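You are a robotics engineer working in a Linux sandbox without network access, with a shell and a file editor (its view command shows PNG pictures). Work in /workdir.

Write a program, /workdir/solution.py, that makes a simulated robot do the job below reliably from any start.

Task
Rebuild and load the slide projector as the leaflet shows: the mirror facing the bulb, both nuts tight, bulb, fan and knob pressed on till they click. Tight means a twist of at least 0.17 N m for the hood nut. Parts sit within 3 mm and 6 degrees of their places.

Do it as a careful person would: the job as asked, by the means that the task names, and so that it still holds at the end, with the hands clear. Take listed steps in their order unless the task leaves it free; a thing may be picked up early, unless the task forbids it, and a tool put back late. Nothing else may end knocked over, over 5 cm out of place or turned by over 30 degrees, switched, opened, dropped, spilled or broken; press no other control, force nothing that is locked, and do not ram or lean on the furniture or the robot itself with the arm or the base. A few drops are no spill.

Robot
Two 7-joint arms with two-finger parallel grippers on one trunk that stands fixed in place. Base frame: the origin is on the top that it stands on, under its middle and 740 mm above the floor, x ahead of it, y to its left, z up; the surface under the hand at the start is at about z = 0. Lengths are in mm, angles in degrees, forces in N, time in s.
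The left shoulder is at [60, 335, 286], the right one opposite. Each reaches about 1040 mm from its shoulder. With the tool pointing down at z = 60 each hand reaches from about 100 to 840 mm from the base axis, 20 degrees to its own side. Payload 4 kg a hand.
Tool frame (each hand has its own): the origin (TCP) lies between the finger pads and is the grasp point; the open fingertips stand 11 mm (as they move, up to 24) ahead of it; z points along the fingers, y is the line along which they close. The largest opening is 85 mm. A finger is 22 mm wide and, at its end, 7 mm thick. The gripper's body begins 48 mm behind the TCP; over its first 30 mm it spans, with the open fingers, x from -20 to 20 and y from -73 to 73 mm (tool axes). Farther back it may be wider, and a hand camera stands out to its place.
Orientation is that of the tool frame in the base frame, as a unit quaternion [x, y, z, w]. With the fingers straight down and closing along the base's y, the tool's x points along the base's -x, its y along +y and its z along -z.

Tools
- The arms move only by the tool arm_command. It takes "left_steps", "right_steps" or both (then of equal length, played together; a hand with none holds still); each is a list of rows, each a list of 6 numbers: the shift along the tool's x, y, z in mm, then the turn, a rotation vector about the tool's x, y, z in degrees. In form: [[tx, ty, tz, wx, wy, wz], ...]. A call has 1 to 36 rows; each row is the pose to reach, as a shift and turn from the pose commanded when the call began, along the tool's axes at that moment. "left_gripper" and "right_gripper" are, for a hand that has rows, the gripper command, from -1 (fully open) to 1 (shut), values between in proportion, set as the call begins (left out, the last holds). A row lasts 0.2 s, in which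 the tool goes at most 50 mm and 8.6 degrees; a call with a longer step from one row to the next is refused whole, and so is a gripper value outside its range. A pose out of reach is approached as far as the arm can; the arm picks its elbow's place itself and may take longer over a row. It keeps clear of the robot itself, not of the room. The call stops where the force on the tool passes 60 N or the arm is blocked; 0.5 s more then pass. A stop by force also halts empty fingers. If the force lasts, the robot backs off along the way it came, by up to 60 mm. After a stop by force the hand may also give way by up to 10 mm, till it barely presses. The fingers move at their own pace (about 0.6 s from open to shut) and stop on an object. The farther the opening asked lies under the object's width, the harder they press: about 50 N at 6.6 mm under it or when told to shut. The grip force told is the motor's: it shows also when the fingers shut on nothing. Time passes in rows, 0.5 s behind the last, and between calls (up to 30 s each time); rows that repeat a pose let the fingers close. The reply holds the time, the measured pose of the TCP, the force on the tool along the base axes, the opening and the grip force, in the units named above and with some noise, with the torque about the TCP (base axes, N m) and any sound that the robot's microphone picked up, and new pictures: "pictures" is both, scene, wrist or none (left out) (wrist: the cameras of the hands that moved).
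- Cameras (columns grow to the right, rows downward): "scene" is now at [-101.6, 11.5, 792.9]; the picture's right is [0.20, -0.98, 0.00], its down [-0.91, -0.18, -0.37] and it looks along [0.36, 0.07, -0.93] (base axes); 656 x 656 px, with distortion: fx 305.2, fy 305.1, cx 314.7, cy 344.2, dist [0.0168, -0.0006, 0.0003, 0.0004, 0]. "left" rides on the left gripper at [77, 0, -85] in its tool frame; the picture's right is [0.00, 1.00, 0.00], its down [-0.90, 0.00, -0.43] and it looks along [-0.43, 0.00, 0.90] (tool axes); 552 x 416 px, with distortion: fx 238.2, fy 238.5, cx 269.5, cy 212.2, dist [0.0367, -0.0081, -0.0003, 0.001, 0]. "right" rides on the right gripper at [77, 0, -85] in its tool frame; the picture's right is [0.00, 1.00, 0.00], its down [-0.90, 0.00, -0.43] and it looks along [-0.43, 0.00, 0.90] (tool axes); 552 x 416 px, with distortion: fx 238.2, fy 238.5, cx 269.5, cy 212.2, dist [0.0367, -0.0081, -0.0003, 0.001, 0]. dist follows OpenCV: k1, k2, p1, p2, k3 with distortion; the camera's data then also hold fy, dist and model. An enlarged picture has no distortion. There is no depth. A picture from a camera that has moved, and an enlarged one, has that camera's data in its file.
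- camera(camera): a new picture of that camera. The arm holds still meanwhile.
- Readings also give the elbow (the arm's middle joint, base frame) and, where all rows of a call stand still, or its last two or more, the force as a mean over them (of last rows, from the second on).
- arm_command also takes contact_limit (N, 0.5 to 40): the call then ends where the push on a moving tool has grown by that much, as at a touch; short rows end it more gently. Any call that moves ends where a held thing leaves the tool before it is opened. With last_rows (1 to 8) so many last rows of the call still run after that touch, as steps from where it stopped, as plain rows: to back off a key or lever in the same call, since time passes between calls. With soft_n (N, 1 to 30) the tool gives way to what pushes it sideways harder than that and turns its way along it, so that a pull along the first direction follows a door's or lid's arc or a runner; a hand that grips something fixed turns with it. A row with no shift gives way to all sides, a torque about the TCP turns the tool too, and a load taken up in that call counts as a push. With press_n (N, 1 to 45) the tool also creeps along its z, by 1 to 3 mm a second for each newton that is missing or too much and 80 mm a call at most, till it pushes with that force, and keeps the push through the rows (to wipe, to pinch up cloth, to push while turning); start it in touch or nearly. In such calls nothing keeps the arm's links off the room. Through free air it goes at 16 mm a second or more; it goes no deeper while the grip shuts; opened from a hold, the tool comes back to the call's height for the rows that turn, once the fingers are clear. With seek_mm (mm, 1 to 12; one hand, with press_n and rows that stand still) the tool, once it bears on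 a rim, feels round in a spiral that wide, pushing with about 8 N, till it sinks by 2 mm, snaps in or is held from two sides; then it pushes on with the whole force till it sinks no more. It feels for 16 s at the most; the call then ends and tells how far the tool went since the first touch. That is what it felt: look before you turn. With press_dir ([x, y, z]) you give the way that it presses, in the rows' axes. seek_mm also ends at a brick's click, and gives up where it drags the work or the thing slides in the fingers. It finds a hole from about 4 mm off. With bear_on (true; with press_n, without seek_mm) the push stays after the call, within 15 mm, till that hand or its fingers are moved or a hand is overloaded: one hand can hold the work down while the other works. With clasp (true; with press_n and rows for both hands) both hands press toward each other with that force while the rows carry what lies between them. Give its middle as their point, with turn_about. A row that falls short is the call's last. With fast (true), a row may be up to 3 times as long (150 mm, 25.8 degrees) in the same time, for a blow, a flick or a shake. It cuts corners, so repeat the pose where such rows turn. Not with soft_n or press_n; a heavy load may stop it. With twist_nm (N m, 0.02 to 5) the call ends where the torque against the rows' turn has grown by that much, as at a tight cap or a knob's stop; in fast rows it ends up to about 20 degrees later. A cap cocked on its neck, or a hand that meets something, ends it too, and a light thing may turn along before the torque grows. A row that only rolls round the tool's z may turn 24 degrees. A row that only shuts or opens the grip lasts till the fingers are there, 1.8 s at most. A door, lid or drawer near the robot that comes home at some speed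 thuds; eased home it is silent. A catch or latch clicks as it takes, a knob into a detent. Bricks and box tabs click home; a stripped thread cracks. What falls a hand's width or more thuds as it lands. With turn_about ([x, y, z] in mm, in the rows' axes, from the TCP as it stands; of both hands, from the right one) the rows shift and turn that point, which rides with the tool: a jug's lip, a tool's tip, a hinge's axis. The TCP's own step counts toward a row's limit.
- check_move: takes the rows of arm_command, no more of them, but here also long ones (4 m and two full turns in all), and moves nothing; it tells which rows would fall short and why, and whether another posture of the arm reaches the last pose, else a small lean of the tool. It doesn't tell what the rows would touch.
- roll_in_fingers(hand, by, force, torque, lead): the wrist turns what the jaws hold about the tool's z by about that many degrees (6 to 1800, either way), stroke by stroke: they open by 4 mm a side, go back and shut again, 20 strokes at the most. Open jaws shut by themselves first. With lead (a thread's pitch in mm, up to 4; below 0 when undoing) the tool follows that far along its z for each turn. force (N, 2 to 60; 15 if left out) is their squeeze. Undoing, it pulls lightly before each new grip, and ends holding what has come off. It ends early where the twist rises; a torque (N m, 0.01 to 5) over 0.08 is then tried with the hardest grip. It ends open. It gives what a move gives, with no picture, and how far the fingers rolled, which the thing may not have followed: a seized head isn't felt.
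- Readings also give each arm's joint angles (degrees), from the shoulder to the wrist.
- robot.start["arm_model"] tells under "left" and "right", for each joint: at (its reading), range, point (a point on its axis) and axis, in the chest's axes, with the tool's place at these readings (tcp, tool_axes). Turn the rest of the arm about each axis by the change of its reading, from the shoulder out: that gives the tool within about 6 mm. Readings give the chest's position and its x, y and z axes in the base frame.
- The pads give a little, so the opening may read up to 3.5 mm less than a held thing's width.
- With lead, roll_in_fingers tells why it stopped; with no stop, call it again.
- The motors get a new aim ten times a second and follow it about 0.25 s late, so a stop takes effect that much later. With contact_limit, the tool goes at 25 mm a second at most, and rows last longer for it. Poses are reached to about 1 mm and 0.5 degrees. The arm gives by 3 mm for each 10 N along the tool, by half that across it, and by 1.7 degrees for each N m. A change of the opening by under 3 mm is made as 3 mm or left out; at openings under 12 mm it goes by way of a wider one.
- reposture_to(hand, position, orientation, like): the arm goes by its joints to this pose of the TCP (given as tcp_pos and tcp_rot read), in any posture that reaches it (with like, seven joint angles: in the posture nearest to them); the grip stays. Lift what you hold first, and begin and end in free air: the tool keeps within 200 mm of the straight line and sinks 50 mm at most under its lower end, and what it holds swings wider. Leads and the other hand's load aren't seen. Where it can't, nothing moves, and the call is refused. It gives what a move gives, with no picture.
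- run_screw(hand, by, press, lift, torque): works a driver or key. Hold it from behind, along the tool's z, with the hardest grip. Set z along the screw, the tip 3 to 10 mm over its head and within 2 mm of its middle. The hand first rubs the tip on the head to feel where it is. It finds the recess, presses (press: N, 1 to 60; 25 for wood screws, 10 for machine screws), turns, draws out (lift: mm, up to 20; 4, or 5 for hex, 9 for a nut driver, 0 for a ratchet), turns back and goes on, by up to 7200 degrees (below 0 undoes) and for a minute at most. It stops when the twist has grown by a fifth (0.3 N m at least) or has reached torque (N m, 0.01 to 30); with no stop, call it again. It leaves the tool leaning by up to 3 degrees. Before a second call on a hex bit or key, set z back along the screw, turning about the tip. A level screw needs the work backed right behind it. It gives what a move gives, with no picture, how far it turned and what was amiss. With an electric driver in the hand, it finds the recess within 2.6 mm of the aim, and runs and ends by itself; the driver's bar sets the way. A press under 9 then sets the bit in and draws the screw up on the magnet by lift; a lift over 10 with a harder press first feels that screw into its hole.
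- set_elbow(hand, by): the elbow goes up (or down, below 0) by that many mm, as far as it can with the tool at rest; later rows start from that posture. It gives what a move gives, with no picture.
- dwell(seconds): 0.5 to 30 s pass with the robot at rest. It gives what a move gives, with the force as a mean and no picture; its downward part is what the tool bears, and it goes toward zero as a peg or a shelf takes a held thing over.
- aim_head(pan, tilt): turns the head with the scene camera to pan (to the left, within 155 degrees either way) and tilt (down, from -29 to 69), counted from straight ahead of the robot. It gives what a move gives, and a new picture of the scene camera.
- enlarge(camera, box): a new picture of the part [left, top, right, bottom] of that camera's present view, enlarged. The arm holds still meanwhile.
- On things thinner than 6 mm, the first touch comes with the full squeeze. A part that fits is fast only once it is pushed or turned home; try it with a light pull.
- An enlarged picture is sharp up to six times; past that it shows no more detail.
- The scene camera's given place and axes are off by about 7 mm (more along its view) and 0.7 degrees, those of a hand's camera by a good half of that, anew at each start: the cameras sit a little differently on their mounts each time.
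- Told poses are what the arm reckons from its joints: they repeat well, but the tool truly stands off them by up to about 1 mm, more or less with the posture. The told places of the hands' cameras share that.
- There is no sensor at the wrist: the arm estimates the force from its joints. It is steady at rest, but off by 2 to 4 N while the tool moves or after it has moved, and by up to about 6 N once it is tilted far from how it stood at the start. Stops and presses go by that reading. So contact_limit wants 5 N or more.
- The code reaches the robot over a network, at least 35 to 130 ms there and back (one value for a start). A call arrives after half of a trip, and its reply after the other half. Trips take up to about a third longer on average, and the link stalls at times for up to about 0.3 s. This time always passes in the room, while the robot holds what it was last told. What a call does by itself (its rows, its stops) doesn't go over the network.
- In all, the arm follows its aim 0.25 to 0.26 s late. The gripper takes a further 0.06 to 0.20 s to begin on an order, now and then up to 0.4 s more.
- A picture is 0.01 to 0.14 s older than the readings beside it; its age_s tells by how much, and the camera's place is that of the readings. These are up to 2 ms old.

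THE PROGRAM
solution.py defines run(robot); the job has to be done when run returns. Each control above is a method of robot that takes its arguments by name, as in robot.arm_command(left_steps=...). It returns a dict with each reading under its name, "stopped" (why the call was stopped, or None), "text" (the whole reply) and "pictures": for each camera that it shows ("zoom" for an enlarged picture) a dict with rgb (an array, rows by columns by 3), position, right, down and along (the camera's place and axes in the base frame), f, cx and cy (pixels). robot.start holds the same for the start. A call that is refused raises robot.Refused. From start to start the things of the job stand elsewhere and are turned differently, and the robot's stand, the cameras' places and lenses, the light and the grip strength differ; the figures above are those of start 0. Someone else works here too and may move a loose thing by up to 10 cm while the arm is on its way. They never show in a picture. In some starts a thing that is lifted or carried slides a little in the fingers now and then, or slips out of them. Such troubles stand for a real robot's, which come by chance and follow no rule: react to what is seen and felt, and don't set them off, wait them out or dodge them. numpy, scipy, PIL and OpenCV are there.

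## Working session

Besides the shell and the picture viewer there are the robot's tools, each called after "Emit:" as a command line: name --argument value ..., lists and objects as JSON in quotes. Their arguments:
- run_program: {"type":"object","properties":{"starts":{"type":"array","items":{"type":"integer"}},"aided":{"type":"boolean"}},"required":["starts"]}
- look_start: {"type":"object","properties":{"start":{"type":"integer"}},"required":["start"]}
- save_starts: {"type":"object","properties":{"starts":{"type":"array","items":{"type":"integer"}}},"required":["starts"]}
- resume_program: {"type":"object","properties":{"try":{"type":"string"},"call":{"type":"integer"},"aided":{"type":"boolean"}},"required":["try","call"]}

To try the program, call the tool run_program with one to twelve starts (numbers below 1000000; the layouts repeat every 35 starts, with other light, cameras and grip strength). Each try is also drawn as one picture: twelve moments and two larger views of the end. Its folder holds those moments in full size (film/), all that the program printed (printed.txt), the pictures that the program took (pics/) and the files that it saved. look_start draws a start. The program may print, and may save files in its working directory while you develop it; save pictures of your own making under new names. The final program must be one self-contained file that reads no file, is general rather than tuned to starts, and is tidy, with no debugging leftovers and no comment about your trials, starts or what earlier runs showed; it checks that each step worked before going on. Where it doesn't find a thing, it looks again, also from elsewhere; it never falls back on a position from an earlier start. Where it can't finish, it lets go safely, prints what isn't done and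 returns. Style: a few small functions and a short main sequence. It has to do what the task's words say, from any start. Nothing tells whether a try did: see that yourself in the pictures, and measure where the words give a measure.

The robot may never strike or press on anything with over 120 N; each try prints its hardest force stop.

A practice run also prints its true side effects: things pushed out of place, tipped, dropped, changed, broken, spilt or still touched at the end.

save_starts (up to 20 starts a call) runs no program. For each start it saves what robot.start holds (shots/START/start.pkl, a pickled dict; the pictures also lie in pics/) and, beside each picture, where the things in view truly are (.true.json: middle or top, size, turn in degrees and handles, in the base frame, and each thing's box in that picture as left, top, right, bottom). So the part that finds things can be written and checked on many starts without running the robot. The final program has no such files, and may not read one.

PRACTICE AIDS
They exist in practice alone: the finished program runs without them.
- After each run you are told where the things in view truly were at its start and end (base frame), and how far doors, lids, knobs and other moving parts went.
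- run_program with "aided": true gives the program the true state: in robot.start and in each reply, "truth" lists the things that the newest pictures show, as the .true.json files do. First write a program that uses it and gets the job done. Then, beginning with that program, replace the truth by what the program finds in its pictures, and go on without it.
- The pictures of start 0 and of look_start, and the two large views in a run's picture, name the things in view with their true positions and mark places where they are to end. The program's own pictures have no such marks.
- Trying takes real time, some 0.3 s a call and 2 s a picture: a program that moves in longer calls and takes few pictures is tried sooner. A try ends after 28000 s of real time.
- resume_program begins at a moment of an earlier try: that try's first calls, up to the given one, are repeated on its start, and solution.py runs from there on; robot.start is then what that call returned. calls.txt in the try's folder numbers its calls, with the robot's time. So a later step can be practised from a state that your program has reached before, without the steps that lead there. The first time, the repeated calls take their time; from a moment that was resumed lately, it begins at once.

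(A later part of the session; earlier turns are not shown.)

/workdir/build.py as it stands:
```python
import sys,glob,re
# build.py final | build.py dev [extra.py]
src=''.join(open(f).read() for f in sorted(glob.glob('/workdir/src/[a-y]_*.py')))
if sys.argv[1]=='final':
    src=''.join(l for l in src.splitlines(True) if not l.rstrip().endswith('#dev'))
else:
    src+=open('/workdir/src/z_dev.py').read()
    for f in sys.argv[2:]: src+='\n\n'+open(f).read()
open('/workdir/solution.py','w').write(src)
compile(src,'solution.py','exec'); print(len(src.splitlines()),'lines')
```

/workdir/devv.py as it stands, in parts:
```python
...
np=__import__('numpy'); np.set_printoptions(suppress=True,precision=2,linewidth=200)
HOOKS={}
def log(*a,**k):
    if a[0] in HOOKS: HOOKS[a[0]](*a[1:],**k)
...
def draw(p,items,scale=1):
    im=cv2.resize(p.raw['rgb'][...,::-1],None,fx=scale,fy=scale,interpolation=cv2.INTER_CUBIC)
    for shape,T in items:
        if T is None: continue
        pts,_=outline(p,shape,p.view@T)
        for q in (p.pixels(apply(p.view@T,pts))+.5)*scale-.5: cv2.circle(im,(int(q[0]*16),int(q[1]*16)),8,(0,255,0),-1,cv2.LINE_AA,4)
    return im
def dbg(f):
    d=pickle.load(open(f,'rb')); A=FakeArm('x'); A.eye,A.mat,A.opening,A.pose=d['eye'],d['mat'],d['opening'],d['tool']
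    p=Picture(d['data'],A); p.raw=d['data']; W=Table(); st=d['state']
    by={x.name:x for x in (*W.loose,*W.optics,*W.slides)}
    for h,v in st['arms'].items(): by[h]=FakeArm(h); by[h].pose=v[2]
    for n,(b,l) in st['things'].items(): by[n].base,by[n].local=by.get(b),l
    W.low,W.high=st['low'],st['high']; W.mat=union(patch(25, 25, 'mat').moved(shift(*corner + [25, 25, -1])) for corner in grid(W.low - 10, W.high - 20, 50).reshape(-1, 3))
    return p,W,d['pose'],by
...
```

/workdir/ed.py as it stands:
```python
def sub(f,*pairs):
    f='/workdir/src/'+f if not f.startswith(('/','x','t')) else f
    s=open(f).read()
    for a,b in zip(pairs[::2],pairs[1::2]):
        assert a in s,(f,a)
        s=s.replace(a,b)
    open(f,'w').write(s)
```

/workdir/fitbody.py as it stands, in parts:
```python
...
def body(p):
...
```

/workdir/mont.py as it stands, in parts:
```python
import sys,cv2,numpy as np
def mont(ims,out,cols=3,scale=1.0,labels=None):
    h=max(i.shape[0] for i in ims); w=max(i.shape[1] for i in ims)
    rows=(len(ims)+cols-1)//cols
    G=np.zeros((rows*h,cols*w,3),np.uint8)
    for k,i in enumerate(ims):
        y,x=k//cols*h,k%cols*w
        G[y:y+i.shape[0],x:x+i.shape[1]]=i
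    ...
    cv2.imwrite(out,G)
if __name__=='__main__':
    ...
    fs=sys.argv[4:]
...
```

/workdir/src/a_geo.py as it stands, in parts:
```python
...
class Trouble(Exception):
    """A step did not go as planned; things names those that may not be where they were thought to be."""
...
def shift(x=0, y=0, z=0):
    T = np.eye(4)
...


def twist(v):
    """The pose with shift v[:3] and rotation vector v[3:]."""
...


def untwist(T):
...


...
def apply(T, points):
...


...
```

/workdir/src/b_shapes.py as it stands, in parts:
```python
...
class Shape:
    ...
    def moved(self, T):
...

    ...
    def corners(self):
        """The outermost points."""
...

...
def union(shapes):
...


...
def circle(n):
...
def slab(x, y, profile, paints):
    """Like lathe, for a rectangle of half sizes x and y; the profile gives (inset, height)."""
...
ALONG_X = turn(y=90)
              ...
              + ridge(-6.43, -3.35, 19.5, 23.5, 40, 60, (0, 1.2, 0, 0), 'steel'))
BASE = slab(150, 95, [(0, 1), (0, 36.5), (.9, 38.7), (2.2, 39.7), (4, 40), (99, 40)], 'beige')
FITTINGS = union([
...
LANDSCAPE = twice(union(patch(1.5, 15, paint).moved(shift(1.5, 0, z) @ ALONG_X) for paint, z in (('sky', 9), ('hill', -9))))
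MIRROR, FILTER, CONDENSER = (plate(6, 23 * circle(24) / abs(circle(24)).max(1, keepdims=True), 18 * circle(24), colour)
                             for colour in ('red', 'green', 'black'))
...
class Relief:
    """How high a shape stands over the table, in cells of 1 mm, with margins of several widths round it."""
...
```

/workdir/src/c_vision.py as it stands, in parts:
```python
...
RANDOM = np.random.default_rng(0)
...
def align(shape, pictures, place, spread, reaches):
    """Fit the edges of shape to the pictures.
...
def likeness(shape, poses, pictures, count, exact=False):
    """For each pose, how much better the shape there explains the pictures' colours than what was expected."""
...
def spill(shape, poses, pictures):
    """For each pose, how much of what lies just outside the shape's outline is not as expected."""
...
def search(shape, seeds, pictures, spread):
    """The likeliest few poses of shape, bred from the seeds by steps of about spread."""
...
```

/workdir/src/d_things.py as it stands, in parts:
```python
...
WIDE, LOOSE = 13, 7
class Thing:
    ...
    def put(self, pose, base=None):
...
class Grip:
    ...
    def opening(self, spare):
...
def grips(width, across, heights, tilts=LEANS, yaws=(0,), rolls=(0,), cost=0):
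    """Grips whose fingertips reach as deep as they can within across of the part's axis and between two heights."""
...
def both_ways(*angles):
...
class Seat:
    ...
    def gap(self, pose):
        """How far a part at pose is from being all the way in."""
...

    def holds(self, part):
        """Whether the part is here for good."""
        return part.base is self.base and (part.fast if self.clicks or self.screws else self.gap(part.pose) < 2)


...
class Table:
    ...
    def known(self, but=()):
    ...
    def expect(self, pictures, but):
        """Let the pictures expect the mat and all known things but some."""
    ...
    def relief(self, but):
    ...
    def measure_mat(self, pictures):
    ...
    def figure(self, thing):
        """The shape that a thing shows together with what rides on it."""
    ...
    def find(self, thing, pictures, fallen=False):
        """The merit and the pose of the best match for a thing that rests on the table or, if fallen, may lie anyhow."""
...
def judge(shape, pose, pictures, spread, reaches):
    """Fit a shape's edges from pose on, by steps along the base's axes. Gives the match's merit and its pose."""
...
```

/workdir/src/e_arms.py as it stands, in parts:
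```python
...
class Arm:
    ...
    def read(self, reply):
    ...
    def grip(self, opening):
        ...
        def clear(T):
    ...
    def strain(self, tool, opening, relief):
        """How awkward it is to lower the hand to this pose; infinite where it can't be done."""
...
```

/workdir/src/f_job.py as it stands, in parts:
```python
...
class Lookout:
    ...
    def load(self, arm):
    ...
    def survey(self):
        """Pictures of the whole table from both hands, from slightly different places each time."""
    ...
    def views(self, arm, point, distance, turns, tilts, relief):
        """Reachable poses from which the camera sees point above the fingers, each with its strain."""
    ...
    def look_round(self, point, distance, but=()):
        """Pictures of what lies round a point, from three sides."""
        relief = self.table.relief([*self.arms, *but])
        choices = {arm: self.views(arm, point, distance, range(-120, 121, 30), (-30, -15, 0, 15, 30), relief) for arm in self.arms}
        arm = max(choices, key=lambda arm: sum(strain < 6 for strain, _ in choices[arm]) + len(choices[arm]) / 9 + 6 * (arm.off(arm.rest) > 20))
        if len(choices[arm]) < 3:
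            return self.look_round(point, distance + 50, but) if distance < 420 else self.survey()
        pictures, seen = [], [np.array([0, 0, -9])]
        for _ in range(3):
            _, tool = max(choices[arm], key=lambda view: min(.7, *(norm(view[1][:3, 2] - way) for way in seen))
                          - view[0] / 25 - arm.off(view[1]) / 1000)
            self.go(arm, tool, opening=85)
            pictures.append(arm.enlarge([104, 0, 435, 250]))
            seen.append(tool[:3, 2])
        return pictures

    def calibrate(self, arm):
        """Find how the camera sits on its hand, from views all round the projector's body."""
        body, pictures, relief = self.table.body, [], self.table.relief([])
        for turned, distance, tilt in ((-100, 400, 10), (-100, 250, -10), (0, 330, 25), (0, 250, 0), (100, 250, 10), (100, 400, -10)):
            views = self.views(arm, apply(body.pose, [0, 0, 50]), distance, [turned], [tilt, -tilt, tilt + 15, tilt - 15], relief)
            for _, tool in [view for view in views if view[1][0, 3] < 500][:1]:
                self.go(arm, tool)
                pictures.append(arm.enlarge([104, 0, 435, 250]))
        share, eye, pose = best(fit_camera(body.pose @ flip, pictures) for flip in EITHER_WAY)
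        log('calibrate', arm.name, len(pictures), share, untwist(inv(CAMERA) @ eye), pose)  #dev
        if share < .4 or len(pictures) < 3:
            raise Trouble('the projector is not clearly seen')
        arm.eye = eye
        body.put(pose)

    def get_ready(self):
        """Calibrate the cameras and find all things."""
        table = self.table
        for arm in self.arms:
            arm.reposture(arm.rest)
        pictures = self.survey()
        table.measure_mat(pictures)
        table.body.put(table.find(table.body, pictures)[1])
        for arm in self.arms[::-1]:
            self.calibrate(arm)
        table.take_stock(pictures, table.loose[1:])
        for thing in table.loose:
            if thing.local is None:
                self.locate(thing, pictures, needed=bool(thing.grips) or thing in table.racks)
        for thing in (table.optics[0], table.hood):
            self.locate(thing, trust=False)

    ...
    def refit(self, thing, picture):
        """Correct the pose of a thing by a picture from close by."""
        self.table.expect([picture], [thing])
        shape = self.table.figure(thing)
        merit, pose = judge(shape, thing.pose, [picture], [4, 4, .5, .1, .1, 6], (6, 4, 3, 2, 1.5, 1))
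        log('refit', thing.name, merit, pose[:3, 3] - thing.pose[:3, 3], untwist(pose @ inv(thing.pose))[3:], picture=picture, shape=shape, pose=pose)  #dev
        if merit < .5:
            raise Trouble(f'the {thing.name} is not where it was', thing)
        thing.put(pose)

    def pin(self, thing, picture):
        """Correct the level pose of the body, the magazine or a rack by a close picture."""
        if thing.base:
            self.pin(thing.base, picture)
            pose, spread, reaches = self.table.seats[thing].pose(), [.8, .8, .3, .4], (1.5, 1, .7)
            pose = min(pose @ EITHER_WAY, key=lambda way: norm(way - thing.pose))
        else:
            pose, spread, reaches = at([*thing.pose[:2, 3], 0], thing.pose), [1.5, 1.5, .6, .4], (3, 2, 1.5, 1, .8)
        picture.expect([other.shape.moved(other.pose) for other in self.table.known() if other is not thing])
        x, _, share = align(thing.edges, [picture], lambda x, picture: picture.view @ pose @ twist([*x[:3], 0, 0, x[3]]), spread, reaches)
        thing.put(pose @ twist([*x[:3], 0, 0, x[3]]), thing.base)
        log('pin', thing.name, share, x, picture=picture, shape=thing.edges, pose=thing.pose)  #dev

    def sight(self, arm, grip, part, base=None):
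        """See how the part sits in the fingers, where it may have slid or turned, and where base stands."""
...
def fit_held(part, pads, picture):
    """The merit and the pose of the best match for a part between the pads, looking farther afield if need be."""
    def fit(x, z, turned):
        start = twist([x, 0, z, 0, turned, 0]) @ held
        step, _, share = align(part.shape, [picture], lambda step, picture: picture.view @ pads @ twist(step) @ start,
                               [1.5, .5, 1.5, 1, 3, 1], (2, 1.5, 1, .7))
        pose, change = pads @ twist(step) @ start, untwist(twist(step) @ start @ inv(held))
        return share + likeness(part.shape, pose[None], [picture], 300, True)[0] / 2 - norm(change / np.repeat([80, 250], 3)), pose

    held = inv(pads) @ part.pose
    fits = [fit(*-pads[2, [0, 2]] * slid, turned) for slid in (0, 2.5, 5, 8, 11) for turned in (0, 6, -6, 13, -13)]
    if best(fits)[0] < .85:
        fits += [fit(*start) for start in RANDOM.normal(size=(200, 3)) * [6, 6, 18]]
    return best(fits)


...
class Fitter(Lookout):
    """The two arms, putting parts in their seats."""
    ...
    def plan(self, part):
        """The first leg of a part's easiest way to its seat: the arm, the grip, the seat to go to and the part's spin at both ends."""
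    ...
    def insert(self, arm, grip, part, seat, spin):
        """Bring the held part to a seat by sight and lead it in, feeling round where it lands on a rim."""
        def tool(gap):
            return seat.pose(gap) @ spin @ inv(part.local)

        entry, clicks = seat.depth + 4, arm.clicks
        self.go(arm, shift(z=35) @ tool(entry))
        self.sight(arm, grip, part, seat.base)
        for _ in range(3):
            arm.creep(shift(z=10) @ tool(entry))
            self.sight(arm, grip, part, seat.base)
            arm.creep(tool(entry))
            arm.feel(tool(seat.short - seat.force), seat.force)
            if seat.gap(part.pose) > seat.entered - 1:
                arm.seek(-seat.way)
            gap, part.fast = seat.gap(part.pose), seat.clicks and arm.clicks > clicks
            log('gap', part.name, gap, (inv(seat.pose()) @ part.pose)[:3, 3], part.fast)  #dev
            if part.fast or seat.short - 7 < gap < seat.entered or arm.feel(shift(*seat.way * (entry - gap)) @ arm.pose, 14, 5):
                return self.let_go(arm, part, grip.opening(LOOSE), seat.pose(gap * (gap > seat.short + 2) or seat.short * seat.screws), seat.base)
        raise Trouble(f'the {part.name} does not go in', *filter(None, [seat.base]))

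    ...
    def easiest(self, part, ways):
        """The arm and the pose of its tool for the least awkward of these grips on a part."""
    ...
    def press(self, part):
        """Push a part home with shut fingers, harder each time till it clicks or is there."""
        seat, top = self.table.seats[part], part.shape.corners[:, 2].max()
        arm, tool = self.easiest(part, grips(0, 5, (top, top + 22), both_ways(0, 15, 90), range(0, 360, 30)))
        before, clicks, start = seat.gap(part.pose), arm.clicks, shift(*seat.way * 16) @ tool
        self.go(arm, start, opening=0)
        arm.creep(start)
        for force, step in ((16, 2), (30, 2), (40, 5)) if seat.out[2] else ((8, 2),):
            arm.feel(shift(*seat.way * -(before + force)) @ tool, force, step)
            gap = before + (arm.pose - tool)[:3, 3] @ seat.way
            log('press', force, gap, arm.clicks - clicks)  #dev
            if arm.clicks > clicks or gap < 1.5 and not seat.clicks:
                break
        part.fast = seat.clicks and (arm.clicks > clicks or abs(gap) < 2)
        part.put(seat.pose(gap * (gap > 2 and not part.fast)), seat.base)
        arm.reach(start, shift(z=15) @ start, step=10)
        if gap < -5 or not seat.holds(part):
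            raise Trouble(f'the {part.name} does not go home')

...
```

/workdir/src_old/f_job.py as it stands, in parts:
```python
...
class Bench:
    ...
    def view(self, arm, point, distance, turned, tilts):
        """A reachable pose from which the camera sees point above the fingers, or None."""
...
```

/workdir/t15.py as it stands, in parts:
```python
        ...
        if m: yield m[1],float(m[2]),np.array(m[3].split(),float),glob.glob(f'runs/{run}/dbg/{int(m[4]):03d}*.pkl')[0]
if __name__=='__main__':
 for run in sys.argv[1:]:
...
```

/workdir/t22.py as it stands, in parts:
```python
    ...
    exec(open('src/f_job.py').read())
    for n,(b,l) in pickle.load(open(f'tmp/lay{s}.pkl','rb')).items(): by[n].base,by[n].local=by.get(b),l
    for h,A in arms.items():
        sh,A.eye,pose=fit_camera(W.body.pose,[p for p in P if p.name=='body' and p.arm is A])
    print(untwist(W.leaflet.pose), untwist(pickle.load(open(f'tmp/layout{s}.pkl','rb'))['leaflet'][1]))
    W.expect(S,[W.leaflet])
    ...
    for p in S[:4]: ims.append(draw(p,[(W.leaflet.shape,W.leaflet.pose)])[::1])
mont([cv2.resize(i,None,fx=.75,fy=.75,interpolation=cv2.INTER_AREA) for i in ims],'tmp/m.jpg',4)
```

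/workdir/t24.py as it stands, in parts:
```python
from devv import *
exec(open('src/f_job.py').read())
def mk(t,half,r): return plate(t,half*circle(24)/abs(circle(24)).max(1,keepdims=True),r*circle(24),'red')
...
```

```bash
cd /workdir; python3 - <<'EOF'
from ed import sub
sub('b_shapes.py',"18 * circle(24), colour)","17.75 * circle(24), colour)")
sub('d_things.py','''    def holds(self, part):
        """Whether''','''    def landing(self, gap):
        """Where a part comes to rest that is let go at gap."""
        return self.pose(self.short if self.screws else gap * (gap > self.short + 2))

    def holds(self, part):
        """Whether''')
sub('f_job.py',
"        fits += [fit(*start) for start in RANDOM.normal(size=(200, 3)) * [6, 6, 18]]\n",
"        fits += [(merit - .12, pose) for merit, pose in itertools.starmap(fit, RANDOM.normal(size=(200, 3)) * [6, 6, 18])]\n",
"        if merit < .5:\n            raise Trouble('it does not show in the fingers')","        if merit < .42:\n            raise Trouble('it does not show in the fingers')",
"seat.pose(gap * (gap > seat.short + 2) or seat.short * seat.screws), seat.base)","seat.landing(gap), seat.base)",
'''        self.sight(arm, grip, part, seat.base)
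        for _ in range(3):
''','''        self.sight(arm, grip, part, seat.base)
        for _ in range(3):
            turned = norm(untwist(grip.tool @ part.local)[3:])
            if turned > 10 and arm.strain(tool(seat.short), grip.opening(LOOSE), self.table.relief([part])) == np.inf:
                raise Trouble('it has turned too far in the fingers')
''',
'''        """Find how the camera sits on its hand, from views all round the projector's body."""''',
'''        """Find how the camera sits on its hand, from views all round the projector's body. Tells whether that worked."""''',
"for _, tool in [view for view in views if view[1][0, 3] < 500][:1]:","for _, tool in views[:1]:",
'''        if share < .4 or len(pictures) < 3:
            raise Trouble('the projector is not clearly seen')
        arm.eye = eye
        body.put(pose)
''','''        if share > .45 and len(pictures) > 2:
            arm.eye = eye
            body.put(pose)
        return arm.eye is eye
''',
'''        pictures = self.survey()
        table.measure_mat(pictures)
        table.body.put(table.find(table.body, pictures)[1])
        for arm in self.arms[::-1]:
            self.calibrate(arm)
''','''        for _ in range(3):
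            pictures = self.survey()
            table.measure_mat(pictures)
            for thing in (table.body, table.leaflet):
                thing.put(table.find(thing, pictures)[1])
            if all(self.calibrate(arm) for arm in self.arms[::-1]):
                break
        else:
            raise Trouble('the projector is not clearly seen')
''',
"both_ways(0, 15, 90), range(0, 360, 30)","(0, 15, -15, 90, -90), range(0, 360, 30)")
EOF
cat > t25.py <<'EOF'
from devv import *
import collections
D=collections.defaultdict(list)
fs=sorted(glob.glob(f'runs/02[01]_start*/dbg/*pin_*.pkl'))
for f in fs[int(sys.argv[1])::8]:
    p,W,pose,by=dbg(f); name=f.split('pin_')[1][:-4].replace('_',' '); th=by[name]
    if by['lens'].local is not None: by['lens'].local=by['lens'].local@ALONG_X
    W.expect([p],[th]); S=W.figure(th)
    for d in (0,10,30,70):
        a=RANDOM.uniform(0,7); T=shift(d*np.cos(a),d*np.sin(a))@th.pose
        m=judge(S,T,[p],[.5,.5,.5,.1,.1,.1],(1.5,1))[0]; D[name,d].append(m)
        if d==0 and m<.7: print(f,round(m,2))
for k in sorted(D): print(k,len(D[k]),np.percentile(D[k],[0,5,50,95,100]).round(2))
EOF
export OMP_NUM_THREADS=1; (python3 t25.py 0 > tmp/o1.txt 2>&1 &) ; python3 t25.py 3; sleep 5; cat tmp/o1.txt
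```

```text
runs/020_start3/dbg/050_pin_body.pkl 0.65
runs/020_start3/dbg/087_pin_body.pkl 0.41
runs/020_start3/dbg/102_pin_body.pkl 0.65
runs/020_start3/dbg/115_pin_body.pkl 0.57
runs/020_start6/dbg/003_pin_body.pkl 0.64
runs/020_start8/dbg/088_pin_body.pkl 0.35
runs/020_start9/dbg/081_pin_body.pkl 0.61
runs/020_start9/dbg/098_pin_body.pkl 0.61
runs/020_start9/dbg/111_pin_body.pkl 0.55
runs/020_start9/dbg/124_pin_body.pkl 0.5
runs/020_start9/dbg/137_pin_body.pkl 0.56
runs/020_start9/dbg/150_pin_body.pkl 0.5
runs/020_start9/dbg/161_pin_body.pkl 0.51
runs/020_start9/dbg/174_pin_body.pkl 0.6
runs/021_start6/dbg/088_pin_body.pkl 0.54
runs/021_start6/dbg/106_pin_body.pkl 0.68
runs/021_start6/dbg/123_pin_body.pkl 0.59
runs/021_start6/dbg/140_pin_body.pkl 0.69
runs/021_start6/dbg/158_pin_body.pkl 0.65
runs/021_start6/dbg/170_pin_body.pkl 0.62
runs/021_start6/dbg/183_pin_body.pkl 0.37
runs/021_start6/dbg/196_pin_body.pkl 0.54
runs/021_start6/dbg/209_pin_body.pkl 0.59
runs/021_start8/dbg/085_pin_body.pkl 0.2
('body', 0) 71 [0.2  0.46 0.89 1.2  1.27]
('body', 10) 71 [-0.26  0.03  0.34  0.59  0.71]
('body', 30) 71 [-0.34 -0.14  0.15  0.4   0.61]
('body', 70) 71 [-0.4  -0.26  0.01  0.25  0.39]
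runs/020_start1/dbg/054_pin_body.pkl 0.63
runs/020_start3/dbg/080_pin_body.pkl 0.08
runs/020_start4/dbg/075_pin_body.pkl -0.02
runs/020_start8/dbg/081_pin_body.pkl 0.67
runs/020_start8/dbg/098_pin_body.pkl 0.43
runs/020_start9/dbg/074_pin_body.pkl 0.62
runs/020_start9/dbg/091_pin_body.pkl 0.66
runs/020_start9/dbg/143_pin_magazine.pkl 0.68
runs/020_start9/dbg/157_pin_magazine.pkl 0.4
runs/020_start9/dbg/170_pin_magazine.pkl 0.48
runs/021_start6/dbg/082_pin_body.pkl 0.62
runs/021_start6/dbg/151_pin_body.pkl 0.43
runs/021_start6/dbg/165_pin_magazine.pkl 0.6
runs/021_start6/dbg/202_pin_magazine.pkl 0.7
runs/021_start6/dbg/230_pin_magazine.pkl 0.69
runs/021_start8/dbg/079_pin_body.pkl 0.55
('body', 0) 54 [-0.02  0.43  1.07  1.26  1.37]
('body', 10) 54 [-0.31  0.06  0.38  0.62  0.66]
('body', 30) 54 [-0.18 -0.14  0.19  0.43  0.63]
('body', 70) 54 [-0.33 -0.23  0.06  0.3   0.42]
('magazine', 0) 17 [0.4  0.46 0.76 0.95 1.03]
('magazine', 10) 17 [-0.14 -0.12  0.08  0.35  0.46]
('magazine', 30) 17 [-0.38 -0.33 -0.15  0.16  0.4 ]
('magazine', 70) 17 [-0.75 -0.63 -0.38 -0.08 -0.02]
```

```bash
cd /workdir; cat > t25.py <<'EOF'
from devv import *
ims=[]
for f in 'runs/020_start3/dbg/080 runs/020_start4/dbg/075 runs/021_start8/dbg/085 runs/020_start8/dbg/088 runs/021_start6/dbg/183 runs/020_start3/dbg/087'.split():
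    f=glob.glob(f+'*.pkl')[0]
    p,W,pose,by=dbg(f); name=f.split('pin_')[1][:-4].replace('_',' '); th=by[name]
    if by['lens'].local is not None: by['lens'].local=by['lens'].local@ALONG_X
    W.expect([p],[th]); S=W.figure(th); T=th.pose
    print(align(S,[p],lambda x,p:p.view@T@twist(x),[.5]*3+[.1]*3,(1.5,1))[2],likeness(S,T[None],[p],600,True),spill(S,T[None],[p]))
    ims.append(draw(p,[(S,T)]))
mont(ims,'tmp/m.jpg',3)
EOF
python3 t25.py
```

```text
0.1448598139714904 [0.08] [0.28]
0.06061409343490187 [0.09] [0.34]
0.11162309132305985 [0.34] [0.49]
0.5321005394222597 [0.07] [0.5]
0.4440904115512762 [0.19] [0.5]
0.5673758979895619 [0.09] [0.5]
```

View /workdir/tmp/m.jpg

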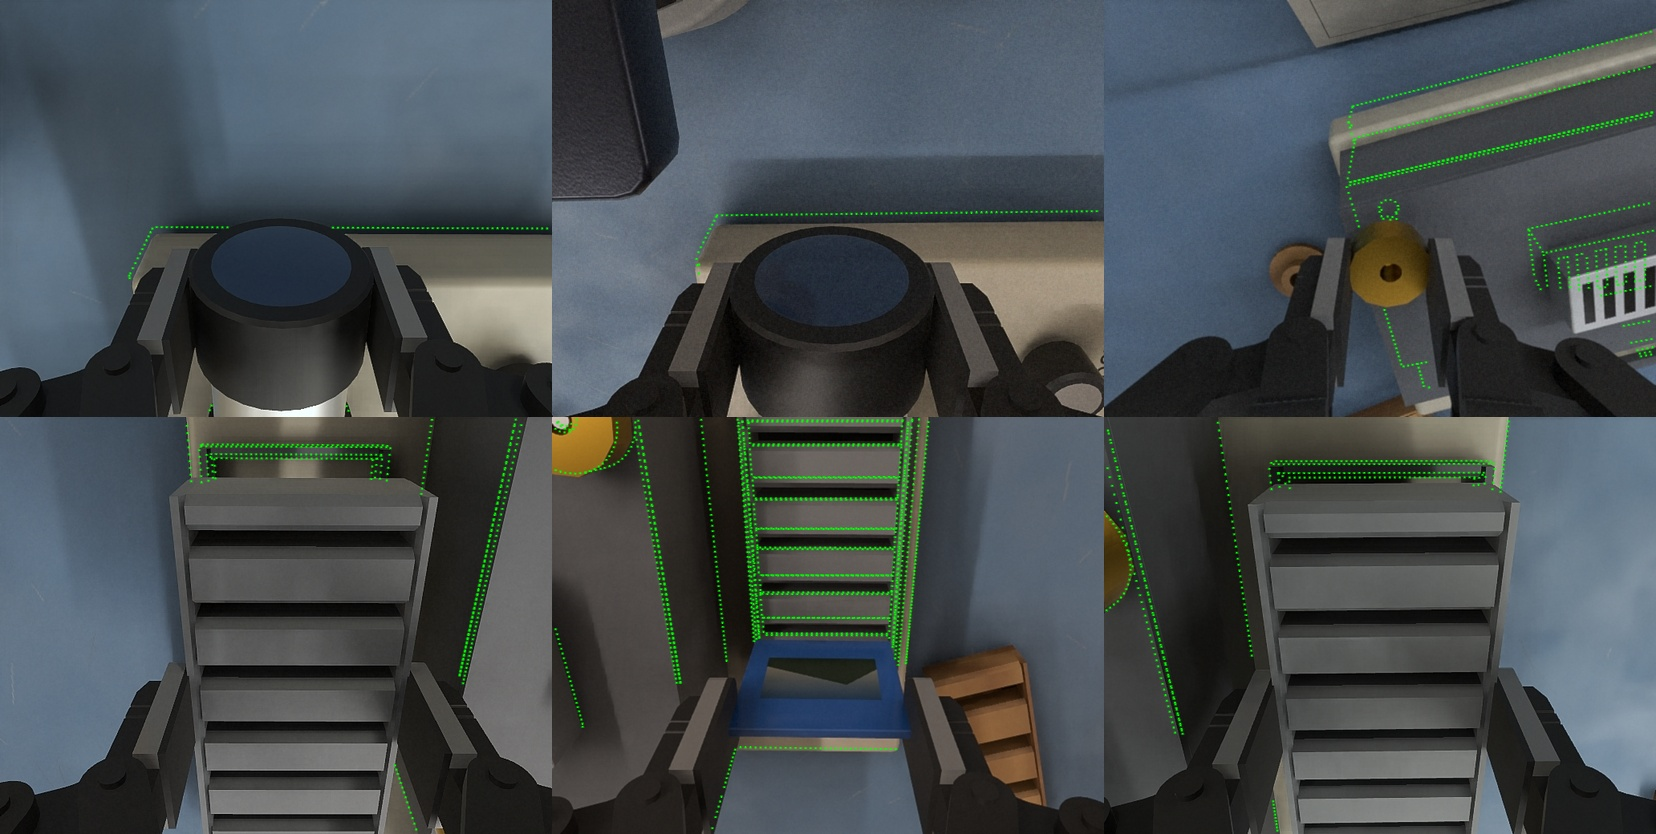

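```bash
cd /workdir; cat > t25.py <<'EOF'
from devv import *
data=[]
for f in sorted(glob.glob(f'runs/02[01]_start*/dbg/*pin_body.pkl'))[::9]+glob.glob('runs/020_start3/dbg/080*pkl')+glob.glob('runs/020_start4/dbg/075*pkl'):
    p,W,pose,by=dbg(f); th=by['body']
    if by['lens'].local is not None: by['lens'].local=by['lens'].local@ALONG_X
    p.expect([o.shape.moved(o.pose) for o in W.known() if o is not th]); data.append((p,th.pose))
for prof in ([(0,1)],[(0,4)],[(0,6)],[(0,8)],[(2,4),(0,7)],[(3,4),(.9,5.3),(0,7.5)],[(3,6),(.9,7.3),(0,9.5)]):
    B=slab(150, 95, prof+[(0, 36.5), (.9, 38.7), (2.2, 39.7), (4, 40), (99, 40)], 'beige')
    R=[align(B,[p],lambda x,p:p.view@T@twist(x),[.2]*3+[.03]*3,(1.5,1))[2] for p,T in data]
    print(prof,np.mean(R).round(3),np.round(R[-2:],2))
EOF
python3 t25.py
```

```text
[(0, 1)] 0.415 [0.09 0.06]
[(0, 4)] 0.436 [0.  0.1]
[(0, 6)] 0.453 [0.72 0.14]
[(0, 8)] 0.44 [0.01 0.06]
[(2, 4), (0, 7)] 0.461 [0.72 0.1 ]
[(3, 4), (0.9, 5.3), (0, 7.5)] 0.466 [0.72 0.11]
[(3, 6), (0.9, 7.3), (0, 9.5)] 0.46 [0.13 0.07]
```

```bash
cd /workdir; python3 - <<'EOF'
from ed import sub
sub('b_shapes.py',"[(0, 1), (0, 36.5)","[(3, 4), (.9, 5.3), (0, 7.5), (0, 36.5)")
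sub('f_job.py','''        picture.expect([other.shape.moved(other.pose) for other in self.table.known() if other is not thing])
''','''        self.table.expect([picture], [thing])
        share = align(self.table.figure(thing), [picture], lambda x, picture: picture.view @ thing.pose @ twist(x), [2, 2, .5, .1, .1, 1], (4, 3, 2))[2]
        log('there', thing.name, share)  #dev
        if share < .2:
            raise Trouble(f'the {thing.name} is not where it was', thing)
        picture.expect([other.shape.moved(other.pose) for other in self.table.known() if other is not thing])
''')
EOF
cat > t12.py <<'EOF'
from devv import *
exec(open('src/f_job.py').read())
R=[]
HOOKS['plan']=lambda n,tot,first,arm,grip,seat: R.append(f'{n[:6]}:{tot:.1f}{arm[0]}{grip}'+('*' if seat else ''))
class Rob: start={f'{h}_{k}':v for h in('left','right') for k,v in dict(tcp_pos=[0,0,0],tcp_rot=[0,0,0,1],force=[0,0,0],opening=85).items()}|{'text':'','left_joint angles':[0]*7,'right_joint angles':[0]*7}
def layout(s):
    b=Fitter(Rob); t=b.table; by={x.name:x for x in (*t.loose,*t.optics,*t.slides)}
    for n,(ba,l) in pickle.load(open(f'tmp/lay{s}.pkl','rb')).items(): by[n].base,by[n].local=by.get(ba),l
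    t.leaflet.put(pickle.load(open(f'tmp/layout{s}.pkl','rb'))['leaflet'][1])
    t.low,t.high=np.array([-50,-550]),np.array([730,690])
    for a in b.arms: a.pose=a.rest
    return b,t
def route(b,part):
    t=b.table; seat=t.seats[part]
    try:
        for _ in range(5):
            arm,grip,s,s0,s1=b.plan(part); part.put(s.pose(),s.base)
            if s is seat: break
    except Trouble: pass
    part.put(seat.pose(),seat.base)
if __name__=='__main__':
  for s in map(int,sys.argv[1:]):
    b,t=layout(s); R.clear(); t0=time.process_time()
    relief=Relief(union(x.shape.moved(x.pose) for x in (t.trunk,t.body,t.leaflet)))
    nv=[sum(bool(b.views(arm,apply(t.body.pose,[0,0,50]),d,[tu],[ti,-ti,ti+15,ti-15],relief)) for tu,d,ti in ((-100, 400, 10), (-100, 250, -10), (0, 330, 25), (0, 250, 0), (100, 250, 10), (100, 400, -10))) for arm in b.arms]
    for part,seat in t.seats.items():
        route(b,part)
        try:
            top=part.shape.corners[:,2].max()
            if seat.screws: b.easiest(part, grips(24.5, 11, (4.5, 30), [0], range(0, 360, 15)))
            else: b.easiest(part,grips(0, 5, (top, top + 22), (0, 15, -15, 90, -90), range(0, 360, 30)))
        except Trouble: R.append('NOPRESS')
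    print(s,nv,*R,round(time.process_time()-t0),flush=True)
EOF
export OMP_NUM_THREADS=1; (python3 t12.py 0 1 2 3 4 5 > tmp/o1.txt 2>&1 &) ; python3 t12.py 6 7 8 9 10 11; sleep 10; cat tmp/o1.txt
```

```text
6 [6, 6] fan:1.3l2 bulb:15.6r11* bulb:10.0l7 mirror:3.1l4 rear c:5.2r1 heat f:3.5r14 front :5.5r14 hood:2.8l4 rear n:1.2l2 front :0.6l0 knob:5.4r4 lens:3.8r13 magazi:2.0r0 white :3.2r9 blue s:2.4l0 yellow:5.3r4 green :2.6l0 red sl:4.3l1 orange:3.4l1 22
7 [6, 6] fan:0.8l0 bulb:12.8l0 mirror:1.7l1 rear c:2.3l0 heat f:2.8l14 front :5.3l14 hood:1.4l4 rear n:0.7l0 front :0.9r2 knob:0.8r0 lens:2.0l4 magazi:4.4r0 white :3.3l9 blue s:2.5r0 yellow:5.1r2 green :2.2r0 red sl:3.2l0 orange:2.4r0 21
8 [6, 5] fan:1.4l0 bulb:11.7l0 mirror:11.0l12 rear c:5.2l18 heat f:5.5l18 front :7.8l18 hood:0.8l1 rear n:1.0l0 front :0.5l0 knob:1.8r1 lens:2.1r13 magazi:4.3r0 white :2.4l7 blue s:2.1r0 yellow:4.0l1 green :2.2r0 red sl:2.5l0 orange:2.5l0 28
9 [6, 6] fan:8.3r4 bulb:16.6l12* bulb:8.7r7 mirror:3.1l4 rear c:1.9r0 heat f:3.6l16 front :5.1l9 hood:0.6l0 rear n:0.5r0 front :3.2r4 knob:0.6r0 lens:5.5r14 magazi:2.2r0 white :2.3l0 blue s:2.3l0 yellow:2.3l0 green :2.3l0 red sl:2.3l0 orange:2.3l0 19
10 [6, 6] fan:1.1r0 bulb:14.0r11* bulb:8.3l7 mirror:2.4l5 rear c:2.5l2 heat f:3.7l16 front :7.0l16 hood:0.6l1 rear n:0.5l0 front :1.0r2 knob:0.5r0 lens:2.1r13 magazi:9.3r4* magazi:1.7r0 white :3.0l0 blue s:4.3l2 yellow:3.8l0 green :3.7l2 red sl:3.0l0 orange:3.5l0 22
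11 [6, 6] fan:1.0l2 bulb:17.2r11* bulb:12.0l9 mirror:3.8l32 rear c:3.3r1 heat f:3.6l16 front :6.2l16 hood:2.3l4 rear n:1.8l2 front :2.1l2 knob:0.6r0 lens:2.3r4 magazi:4.8r0 white :2.1r7 blue s:2.3l0 yellow:2.8r0 green :2.3l0 red sl:3.1r0 orange:2.3l0 30
0 [6, 6] fan:6.4l6 bulb:10.9l8 mirror:6.7l13 rear c:3.8l16 heat f:4.2l16 front :6.7l11 hood:0.6l1 rear n:5.2r4 front :0.9r0 knob:3.4l4 lens:7.2l5 magazi:4.5r0 white :2.4l0 blue s:2.4l0 yellow:2.8l0 green :2.5l0 red sl:2.5l0 orange:2.5l0 20
1 [6, 6] fan:0.5l0 bulb:32.0r4* bulb:9.5r8 mirror:3.6r29 rear c:1.7r0 heat f:3.8l16 front :6.2l16 hood:0.6l1 rear n:0.8r0 front :0.6r0 knob:0.9r0 lens:2.3r13 magazi:4.3l0 white :2.8l0 blue s:2.2r0 yellow:4.1l0 green :2.3l0 red sl:2.3l0 orange:2.3l0 21
2 [6, 6] fan:0.6r0 bulb:14.1l12* bulb:7.4r8 mirror:4.1l8 rear c:1.6r0 heat f:7.3r16 front :12.0l20 hood:0.3l1 rear n:2.2r2 front :1.0r2 knob:3.2r4 lens:2.4r13 magazi:9.6l0 white :3.2r9 blue s:2.3l0 yellow:3.6r2 green :2.3l0 red sl:3.3l1 orange:2.4l0 24
3 [6, 6] fan:1.0r0 bulb:13.1l4* bulb:7.4r8 mirror:3.7l32 rear c:2.9l2 heat f:3.7l16 front :5.7l14 hood:3.4l5 rear n:1.9r2 front :1.0r1 knob:0.5r0 lens:2.8r4 magazi:4.3r0 white :2.5l0 blue s:2.2l0 yellow:4.3l0 green :2.2l0 red sl:3.6l0 orange:2.3l0 22
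4 [6, 6] fan:4.6l4 bulb:13.6r11* bulb:7.5l8 mirror:4.4l32 rear c:2.6l2 heat f:3.6l16 front :6.1l16 hood:2.5l5 rear n:0.5r0 front :1.0r2 knob:0.7r0 lens:5.2r4 magazi:1.7l0 white :3.9l9 blue s:2.2l0 yellow:5.5l0 green :2.3l0 red sl:4.9l0 orange:2.9l0 23
5 [6, 6] fan:6.1r4 bulb:11.5l0 mirror:5.3l32 rear c:4.2l4 heat f:3.6l16 front :6.2l16 hood:2.1l5 rear n:0.8l0 front :0.6r0 knob:0.6r0 lens:5.4r4 magazi:4.4l0 white :4.9r11 blue s:2.3l0 yellow:9.0l11 green :2.4l0 red sl:7.8l11 orange:3.8l0 22
```

```bash
cd /workdir; cat > sm <<'EOF'
#!/usr/bin/env python3
# sm RUN.. : one line per start
import sys,re,glob
for pat in sys.argv[1:]:
  for d in sorted(glob.glob(f'/workdir/runs/{pat}*'),key=lambda s:int(s.split('start')[1])):
    cur=''
    for l in open(d+'/log.txt'):
        w=l.split()
        if not w: continue
        if w[0]=='plan': m=re.search(r'(\S+) \S+ (left|right) (\d+) (.)',l); cur+=f' {w[1][:4]}:{m[2][0]}{m[3]}'+('*' if m[4]=='(' else '')
        elif w[0]=='gap': cur+=' g'+re.search(r' (-?\d+\.\d)\d ',l)[1]+'!'*('True' in l)
        elif w[0]=='press': cur+=f' p{w[1]}:{w[2][:-1]}'+'!'*int(w[3])
        elif w[0]=='tighten': cur+=f' T{w[1][:-1]}'
        elif w[0]=='locate': cur+=' L'+re.search(r' (-?\d+\.\d\d) ',l)[1]
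        elif w[0]=='DROP': cur+=' DROP'
        elif w[0]=='review': cur+=' REV'+str(min(map(float,re.findall(r'\((-?\d+\.\d+)\)',l))))
        elif w[0]=='inspect': cur+=' i'+re.search(r' (-?\d+\.\d\d) ',l)[1]
        elif 'Error' in l or w[0]=='trouble': cur+=' <<'+l.replace('trouble ','').strip()[:90]+'>>'
        elif w[0]=='====': cur+=f' #{w[-3]}|'
    print(d.split('/')[-1],cur)
EOF
python3 build.py dev x1.py
```

```text
1577 lines
```

Emit:
run_program --starts '[35,36,37,38]' --aided true

```text
start 35: the program ran to its end; ended at 1942 s after 673 calls; force stops 0; side effects: none; picture: runs/022_start35/film.png
truly, at the start (base frame, mm): projector body middle [278.0, 72.0, 58.0], turned -139.0 degrees; red-framed mirror middle [224.0, 361.0, 29.0], turned -91.0 degrees; condenser lens middle [226.0, 433.0, 29.0], turned -91.0 degrees; green heat filter middle [225.0, 397.0, 29.0], turned -91.0 degrees; condenser lens middle [223.0, 325.0, 29.0], turned -91.0 degrees; lamp hood middle [395.0, 474.0, 40.0], turned 7.0 degrees; projection lens middle [423.0, -306.0, 23.0], turned 2.0 degrees; slide magazine middle [374.0, -205.0, 13.0], turned -84.0 degrees; white photo slide middle [258.0, -244.0, 31.0], turned -77.0 degrees; blue photo slide middle [236.0, -151.0, 31.0], turned -77.0 degrees; yellow photo slide middle [272.0, -307.0, 31.0], turned -77.0 degrees; green photo slide middle [243.0, -182.0, 31.0], turned -77.0 degrees; red photo slide middle [265.0, -275.0, 31.0], turned -77.0 degrees; orange photo slide middle [251.0, -213.0, 31.0], turned -77.0 degrees; projector bulb middle [537.0, 347.0, 9.0], turned 8.0 degrees; focus knob middle [45.0, -104.0, 9.0], turned 165.0 degrees
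truly, at the end (base frame, mm): projector body middle [278.0, 74.0, 58.0], turned -139.0 degrees; condenser lens middle [319.0, 57.0, 63.0], turned -139.0 degrees; condenser lens middle [283.0, 25.0, 63.0], turned -139.0 degrees; lamp hood middle [344.0, 77.0, 80.0], turned -139.0 degrees; projection lens middle [228.0, -23.0, 64.0], turned -139.0 degrees; slide magazine middle [267.0, 138.0, 53.0], turned -139.0 degrees; white photo slide middle [301.0, 167.0, 69.0], turned 41.0 degrees; blue photo slide middle [288.0, 156.0, 69.0], turned 41.0 degrees; yellow photo slide middle [274.0, 144.0, 69.0], turned 41.0 degrees; green photo slide middle [261.0, 132.0, 69.0], turned 41.0 degrees; red photo slide middle [247.0, 120.0, 69.0], turned -139.0 degrees; orange photo slide middle [234.0, 108.0, 69.0], turned -139.0 degrees; projector bulb middle [340.0, 75.0, 63.0], turned -53.0 degrees; focus knob middle [166.0, 49.0, 53.0], turned 157.0 degrees; hood nut middle [427.0, 107.0, 109.0], turned -45.0 degrees; hood nut middle [268.0, 61.0, 109.0], turned 129.0 degrees
mirror: it does not show in the fingers
mirror: it does not show in the fingers
rear condenser: the rear condenser does not show in its place
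rear condenser: the rear condenser does not show in its place
front nut: it slipped out of the fingers
front nut: it slipped out of the fingers
white slide: the white slide does not show in its place
blue slide: the blue slide does not show in its place
yellow slide: the yellow slide does not show in its place

start 36: the program ran to its end; ended at 3413 s after 1175 calls; force stops 0; side effects: none; picture: runs/022_start36/film.png
truly, at the start (base frame, mm): projector body middle [204.0, 38.0, 58.0], turned -89.0 degrees; red-framed mirror middle [247.0, 291.0, 29.0], turned -96.0 degrees; condenser lens middle [254.0, 362.0, 29.0], turned -96.0 degrees; green heat filter middle [250.0, 326.0, 29.0], turned -96.0 degrees; condenser lens middle [243.0, 255.0, 29.0], turned -96.0 degrees; lamp hood middle [405.0, 420.0, 40.0], turned 95.0 degrees; projection lens middle [427.0, -298.0, 23.0], turned 84.0 degrees; slide magazine middle [433.0, 21.0, 13.0], turned 97.0 degrees; white photo slide middle [268.0, -266.0, 31.0], turned -116.0 degrees; blue photo slide middle [311.0, -180.0, 31.0], turned -116.0 degrees; yellow photo slide middle [240.0, -323.0, 31.0], turned -116.0 degrees; green photo slide middle [297.0, -208.0, 31.0], turned -116.0 degrees; red photo slide middle [254.0, -294.0, 31.0], turned -116.0 degrees; orange photo slide middle [282.0, -237.0, 31.0], turned -116.0 degrees; projector bulb middle [171.0, 298.0, 9.0], turned -68.0 degrees; orange fan middle [603.0, 343.0, 16.0], turned 92.0 degrees
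truly, at the end (base frame, mm): projector body middle [204.0, 38.0, 58.0], turned -89.0 degrees; red-framed mirror middle [242.0, 116.0, 63.0], turned -89.0 degrees; condenser lens middle [244.0, 59.0, 63.0], turned -89.0 degrees; green heat filter middle [244.0, 35.0, 63.0], turned -88.0 degrees; condenser lens middle [245.0, 12.0, 63.0], turned -89.0 degrees; lamp hood middle [428.0, 361.0, 40.0], turned 98.0 degrees; projection lens middle [427.0, -298.0, 23.0], turned 84.0 degrees; slide magazine middle [433.0, 21.0, 13.0], turned 97.0 degrees; white photo slide middle [268.0, -266.0, 31.0], turned -116.0 degrees; blue photo slide middle [311.0, -180.0, 31.0], turned -116.0 degrees; yellow photo slide middle [240.0, -323.0, 31.0], turned -116.0 degrees; green photo slide middle [297.0, -208.0, 31.0], turned -116.0 degrees; red photo slide middle [254.0, -294.0, 31.0], turned -116.0 degrees; orange photo slide middle [282.0, -237.0, 31.0], turned -116.0 degrees; projector bulb middle [243.0, 87.0, 63.0], turned 16.0 degrees; orange fan middle [241.0, 154.0, 60.0], turned -133.0 degrees
mirror: it does not show in the fingers
hood: the hood does not go in
hood: the hood does not go in
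hood: the body is not where it was
hood: the hood does not go in
hood: the hood does not go in
hood: the hood does not go in
hood: the hood does not go in
hood: the hood does not go in
hood: the body is not where it was
hood: the hood does not go in
hood: the hood does not go in
hood: the hood does not go in
hood: the hood does not go in
hood: the hood is not in the fingers
hood: the hood does not go in
hood: the hood does not go in
hood: the hood does not go in
hood: it slipped out of the fingers
hood: the body is not where it was
hood: the hood does not go in
Stopped, as the hood is not in its place. Not done: hood, rear nut, front nut, knob, lens, magazine, white slide, blue slide, yellow slide, green slide, red slide, orange slide.

start 37: the program ran to its end; ended at 2219 s after 772 calls; force stops 0; side effects: none; picture: runs/022_start37/film.png
truly, at the start (base frame, mm): projector body middle [348.0, -25.0, 58.0], turned -95.0 degrees; red-framed mirror middle [160.0, 214.0, 29.0], turned -80.0 degrees; condenser lens middle [148.0, 285.0, 29.0], turned -80.0 degrees; green heat filter middle [154.0, 250.0, 29.0], turned -80.0 degrees; condenser lens middle [166.0, 179.0, 29.0], turned -80.0 degrees; lamp hood middle [452.0, 368.0, 40.0], turned -10.0 degrees; projection lens middle [541.0, -359.0, 23.0], turned -89.0 degrees; slide magazine middle [109.0, -71.0, 13.0], turned -105.0 degrees; white photo slide middle [287.0, -325.0, 31.0], turned -90.0 degrees; blue photo slide middle [288.0, -229.0, 31.0], turned -90.0 degrees; yellow photo slide middle [286.0, -389.0, 31.0], turned -90.0 degrees; green photo slide middle [288.0, -261.0, 31.0], turned -90.0 degrees; red photo slide middle [287.0, -357.0, 31.0], turned -90.0 degrees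; orange photo slide middle [287.0, -293.0, 31.0], turned -90.0 degrees; projector bulb middle [460.0, 172.0, 9.0], turned -176.0 degrees; orange fan middle [143.0, 64.0, 16.0], turned 69.0 degrees
truly, at the end (base frame, mm): projector body middle [348.0, -25.0, 58.0], turned -95.0 degrees; condenser lens middle [386.0, -56.0, 63.0], turned -94.0 degrees; lamp hood middle [392.0, 23.0, 80.0], turned -95.0 degrees; projection lens middle [380.0, -129.0, 64.0], turned -95.0 degrees; slide magazine middle [295.0, 14.0, 53.0], turned -95.0 degrees; white photo slide middle [299.0, 59.0, 69.0], turned -94.0 degrees; blue photo slide middle [298.0, 41.0, 69.0], turned -95.0 degrees; yellow photo slide middle [296.0, 23.0, 69.0], turned 85.0 degrees; green photo slide middle [295.0, 5.0, 69.0], turned -95.0 degrees; red photo slide middle [293.0, -13.0, 69.0], turned -95.0 degrees; orange photo slide middle [292.0, -31.0, 69.0], turned -95.0 degrees; projector bulb middle [392.0, 19.0, 63.0], turned 156.0 degrees; focus knob middle [285.0, -120.0, 53.0], turned 102.0 degrees; hood nut middle [350.0, -41.0, 109.0], turned -160.0 degrees; hood nut middle [433.0, 102.0, 109.0], turned 97.0 degrees
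mirror: it does not show in the fingers
mirror: it does not show in the fingers
mirror: it does not show in the fingers
mirror: the right arm did not get there: it fell short
rear condenser: the rear condenser is not in the fingers
heat filter: the heat filter is not in the fingers
heat filter: the heat filter is not to be seen
front condenser: the front condenser is not in the fingers

start 38: the program ran to its end; ended at 1670 s after 562 calls; force stops 0; side effects: none; picture: runs/022_start38/film.png
truly, at the start (base frame, mm): projector body middle [230.0, 99.0, 58.0], turned 84.0 degrees; red-framed mirror middle [255.0, 451.0, 29.0], turned -92.0 degrees; condenser lens middle [258.0, 523.0, 29.0], turned -92.0 degrees; green heat filter middle [257.0, 487.0, 29.0], turned -92.0 degrees; condenser lens middle [254.0, 415.0, 29.0], turned -92.0 degrees; lamp hood middle [538.0, 520.0, 40.0], turned 56.0 degrees; projection lens middle [444.0, -38.0, 23.0], turned 1.0 degrees; slide magazine middle [353.0, -156.0, 13.0], turned -105.0 degrees; white photo slide middle [187.0, -192.0, 31.0], turned -75.0 degrees; blue photo slide middle [163.0, -99.0, 31.0], turned -75.0 degrees; yellow photo slide middle [204.0, -254.0, 31.0], turned -75.0 degrees; green photo slide middle [171.0, -130.0, 31.0], turned -75.0 degrees; red photo slide middle [195.0, -223.0, 31.0], turned -75.0 degrees; orange photo slide middle [179.0, -161.0, 31.0], turned -75.0 degrees; projector bulb middle [456.0, 213.0, 9.0], turned -75.0 degrees; orange fan middle [285.0, 319.0, 16.0], turned -43.0 degrees
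truly, at the end (base frame, mm): projector body middle [230.0, 99.0, 58.0], turned 84.0 degrees; red-framed mirror middle [182.0, 28.0, 63.0], turned -96.0 degrees; condenser lens middle [194.0, 131.0, 63.0], turned -96.0 degrees; green heat filter middle [191.0, 107.0, 63.0], turned -96.0 degrees; condenser lens middle [188.0, 83.0, 63.0], turned 83.0 degrees; lamp hood middle [185.0, 52.0, 80.0], turned 84.0 degrees; projection lens middle [202.0, 204.0, 64.0], turned 84.0 degrees; slide magazine middle [283.0, 57.0, 53.0], turned -96.0 degrees; white photo slide middle [278.0, 12.0, 69.0], turned -96.0 degrees; blue photo slide middle [280.0, 30.0, 69.0], turned -96.0 degrees; yellow photo slide middle [281.0, 48.0, 69.0], turned -97.0 degrees; green photo slide middle [284.0, 65.0, 69.0], turned -96.0 degrees; red photo slide middle [286.0, 83.0, 69.0], turned -97.0 degrees; orange photo slide middle [288.0, 101.0, 69.0], turned -96.0 degrees; projector bulb middle [185.0, 55.0, 63.0], turned -25.0 degrees; orange fan middle [178.0, -11.0, 60.0], turned -97.0 degrees
mirror: it does not show in the fingers
mirror: it does not show in the fingers
solution.py:496: RuntimeWarning: divide by zero encountered in divide
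  facing = np.maximum(-(normals @ R * seen).sum(2) / seen[..., 2], 0) * free
solution.py:496: RuntimeWarning: invalid value encountered in multiply
  facing = np.maximum(-(normals @ R * seen).sum(2) / seen[..., 2], 0) * free
```

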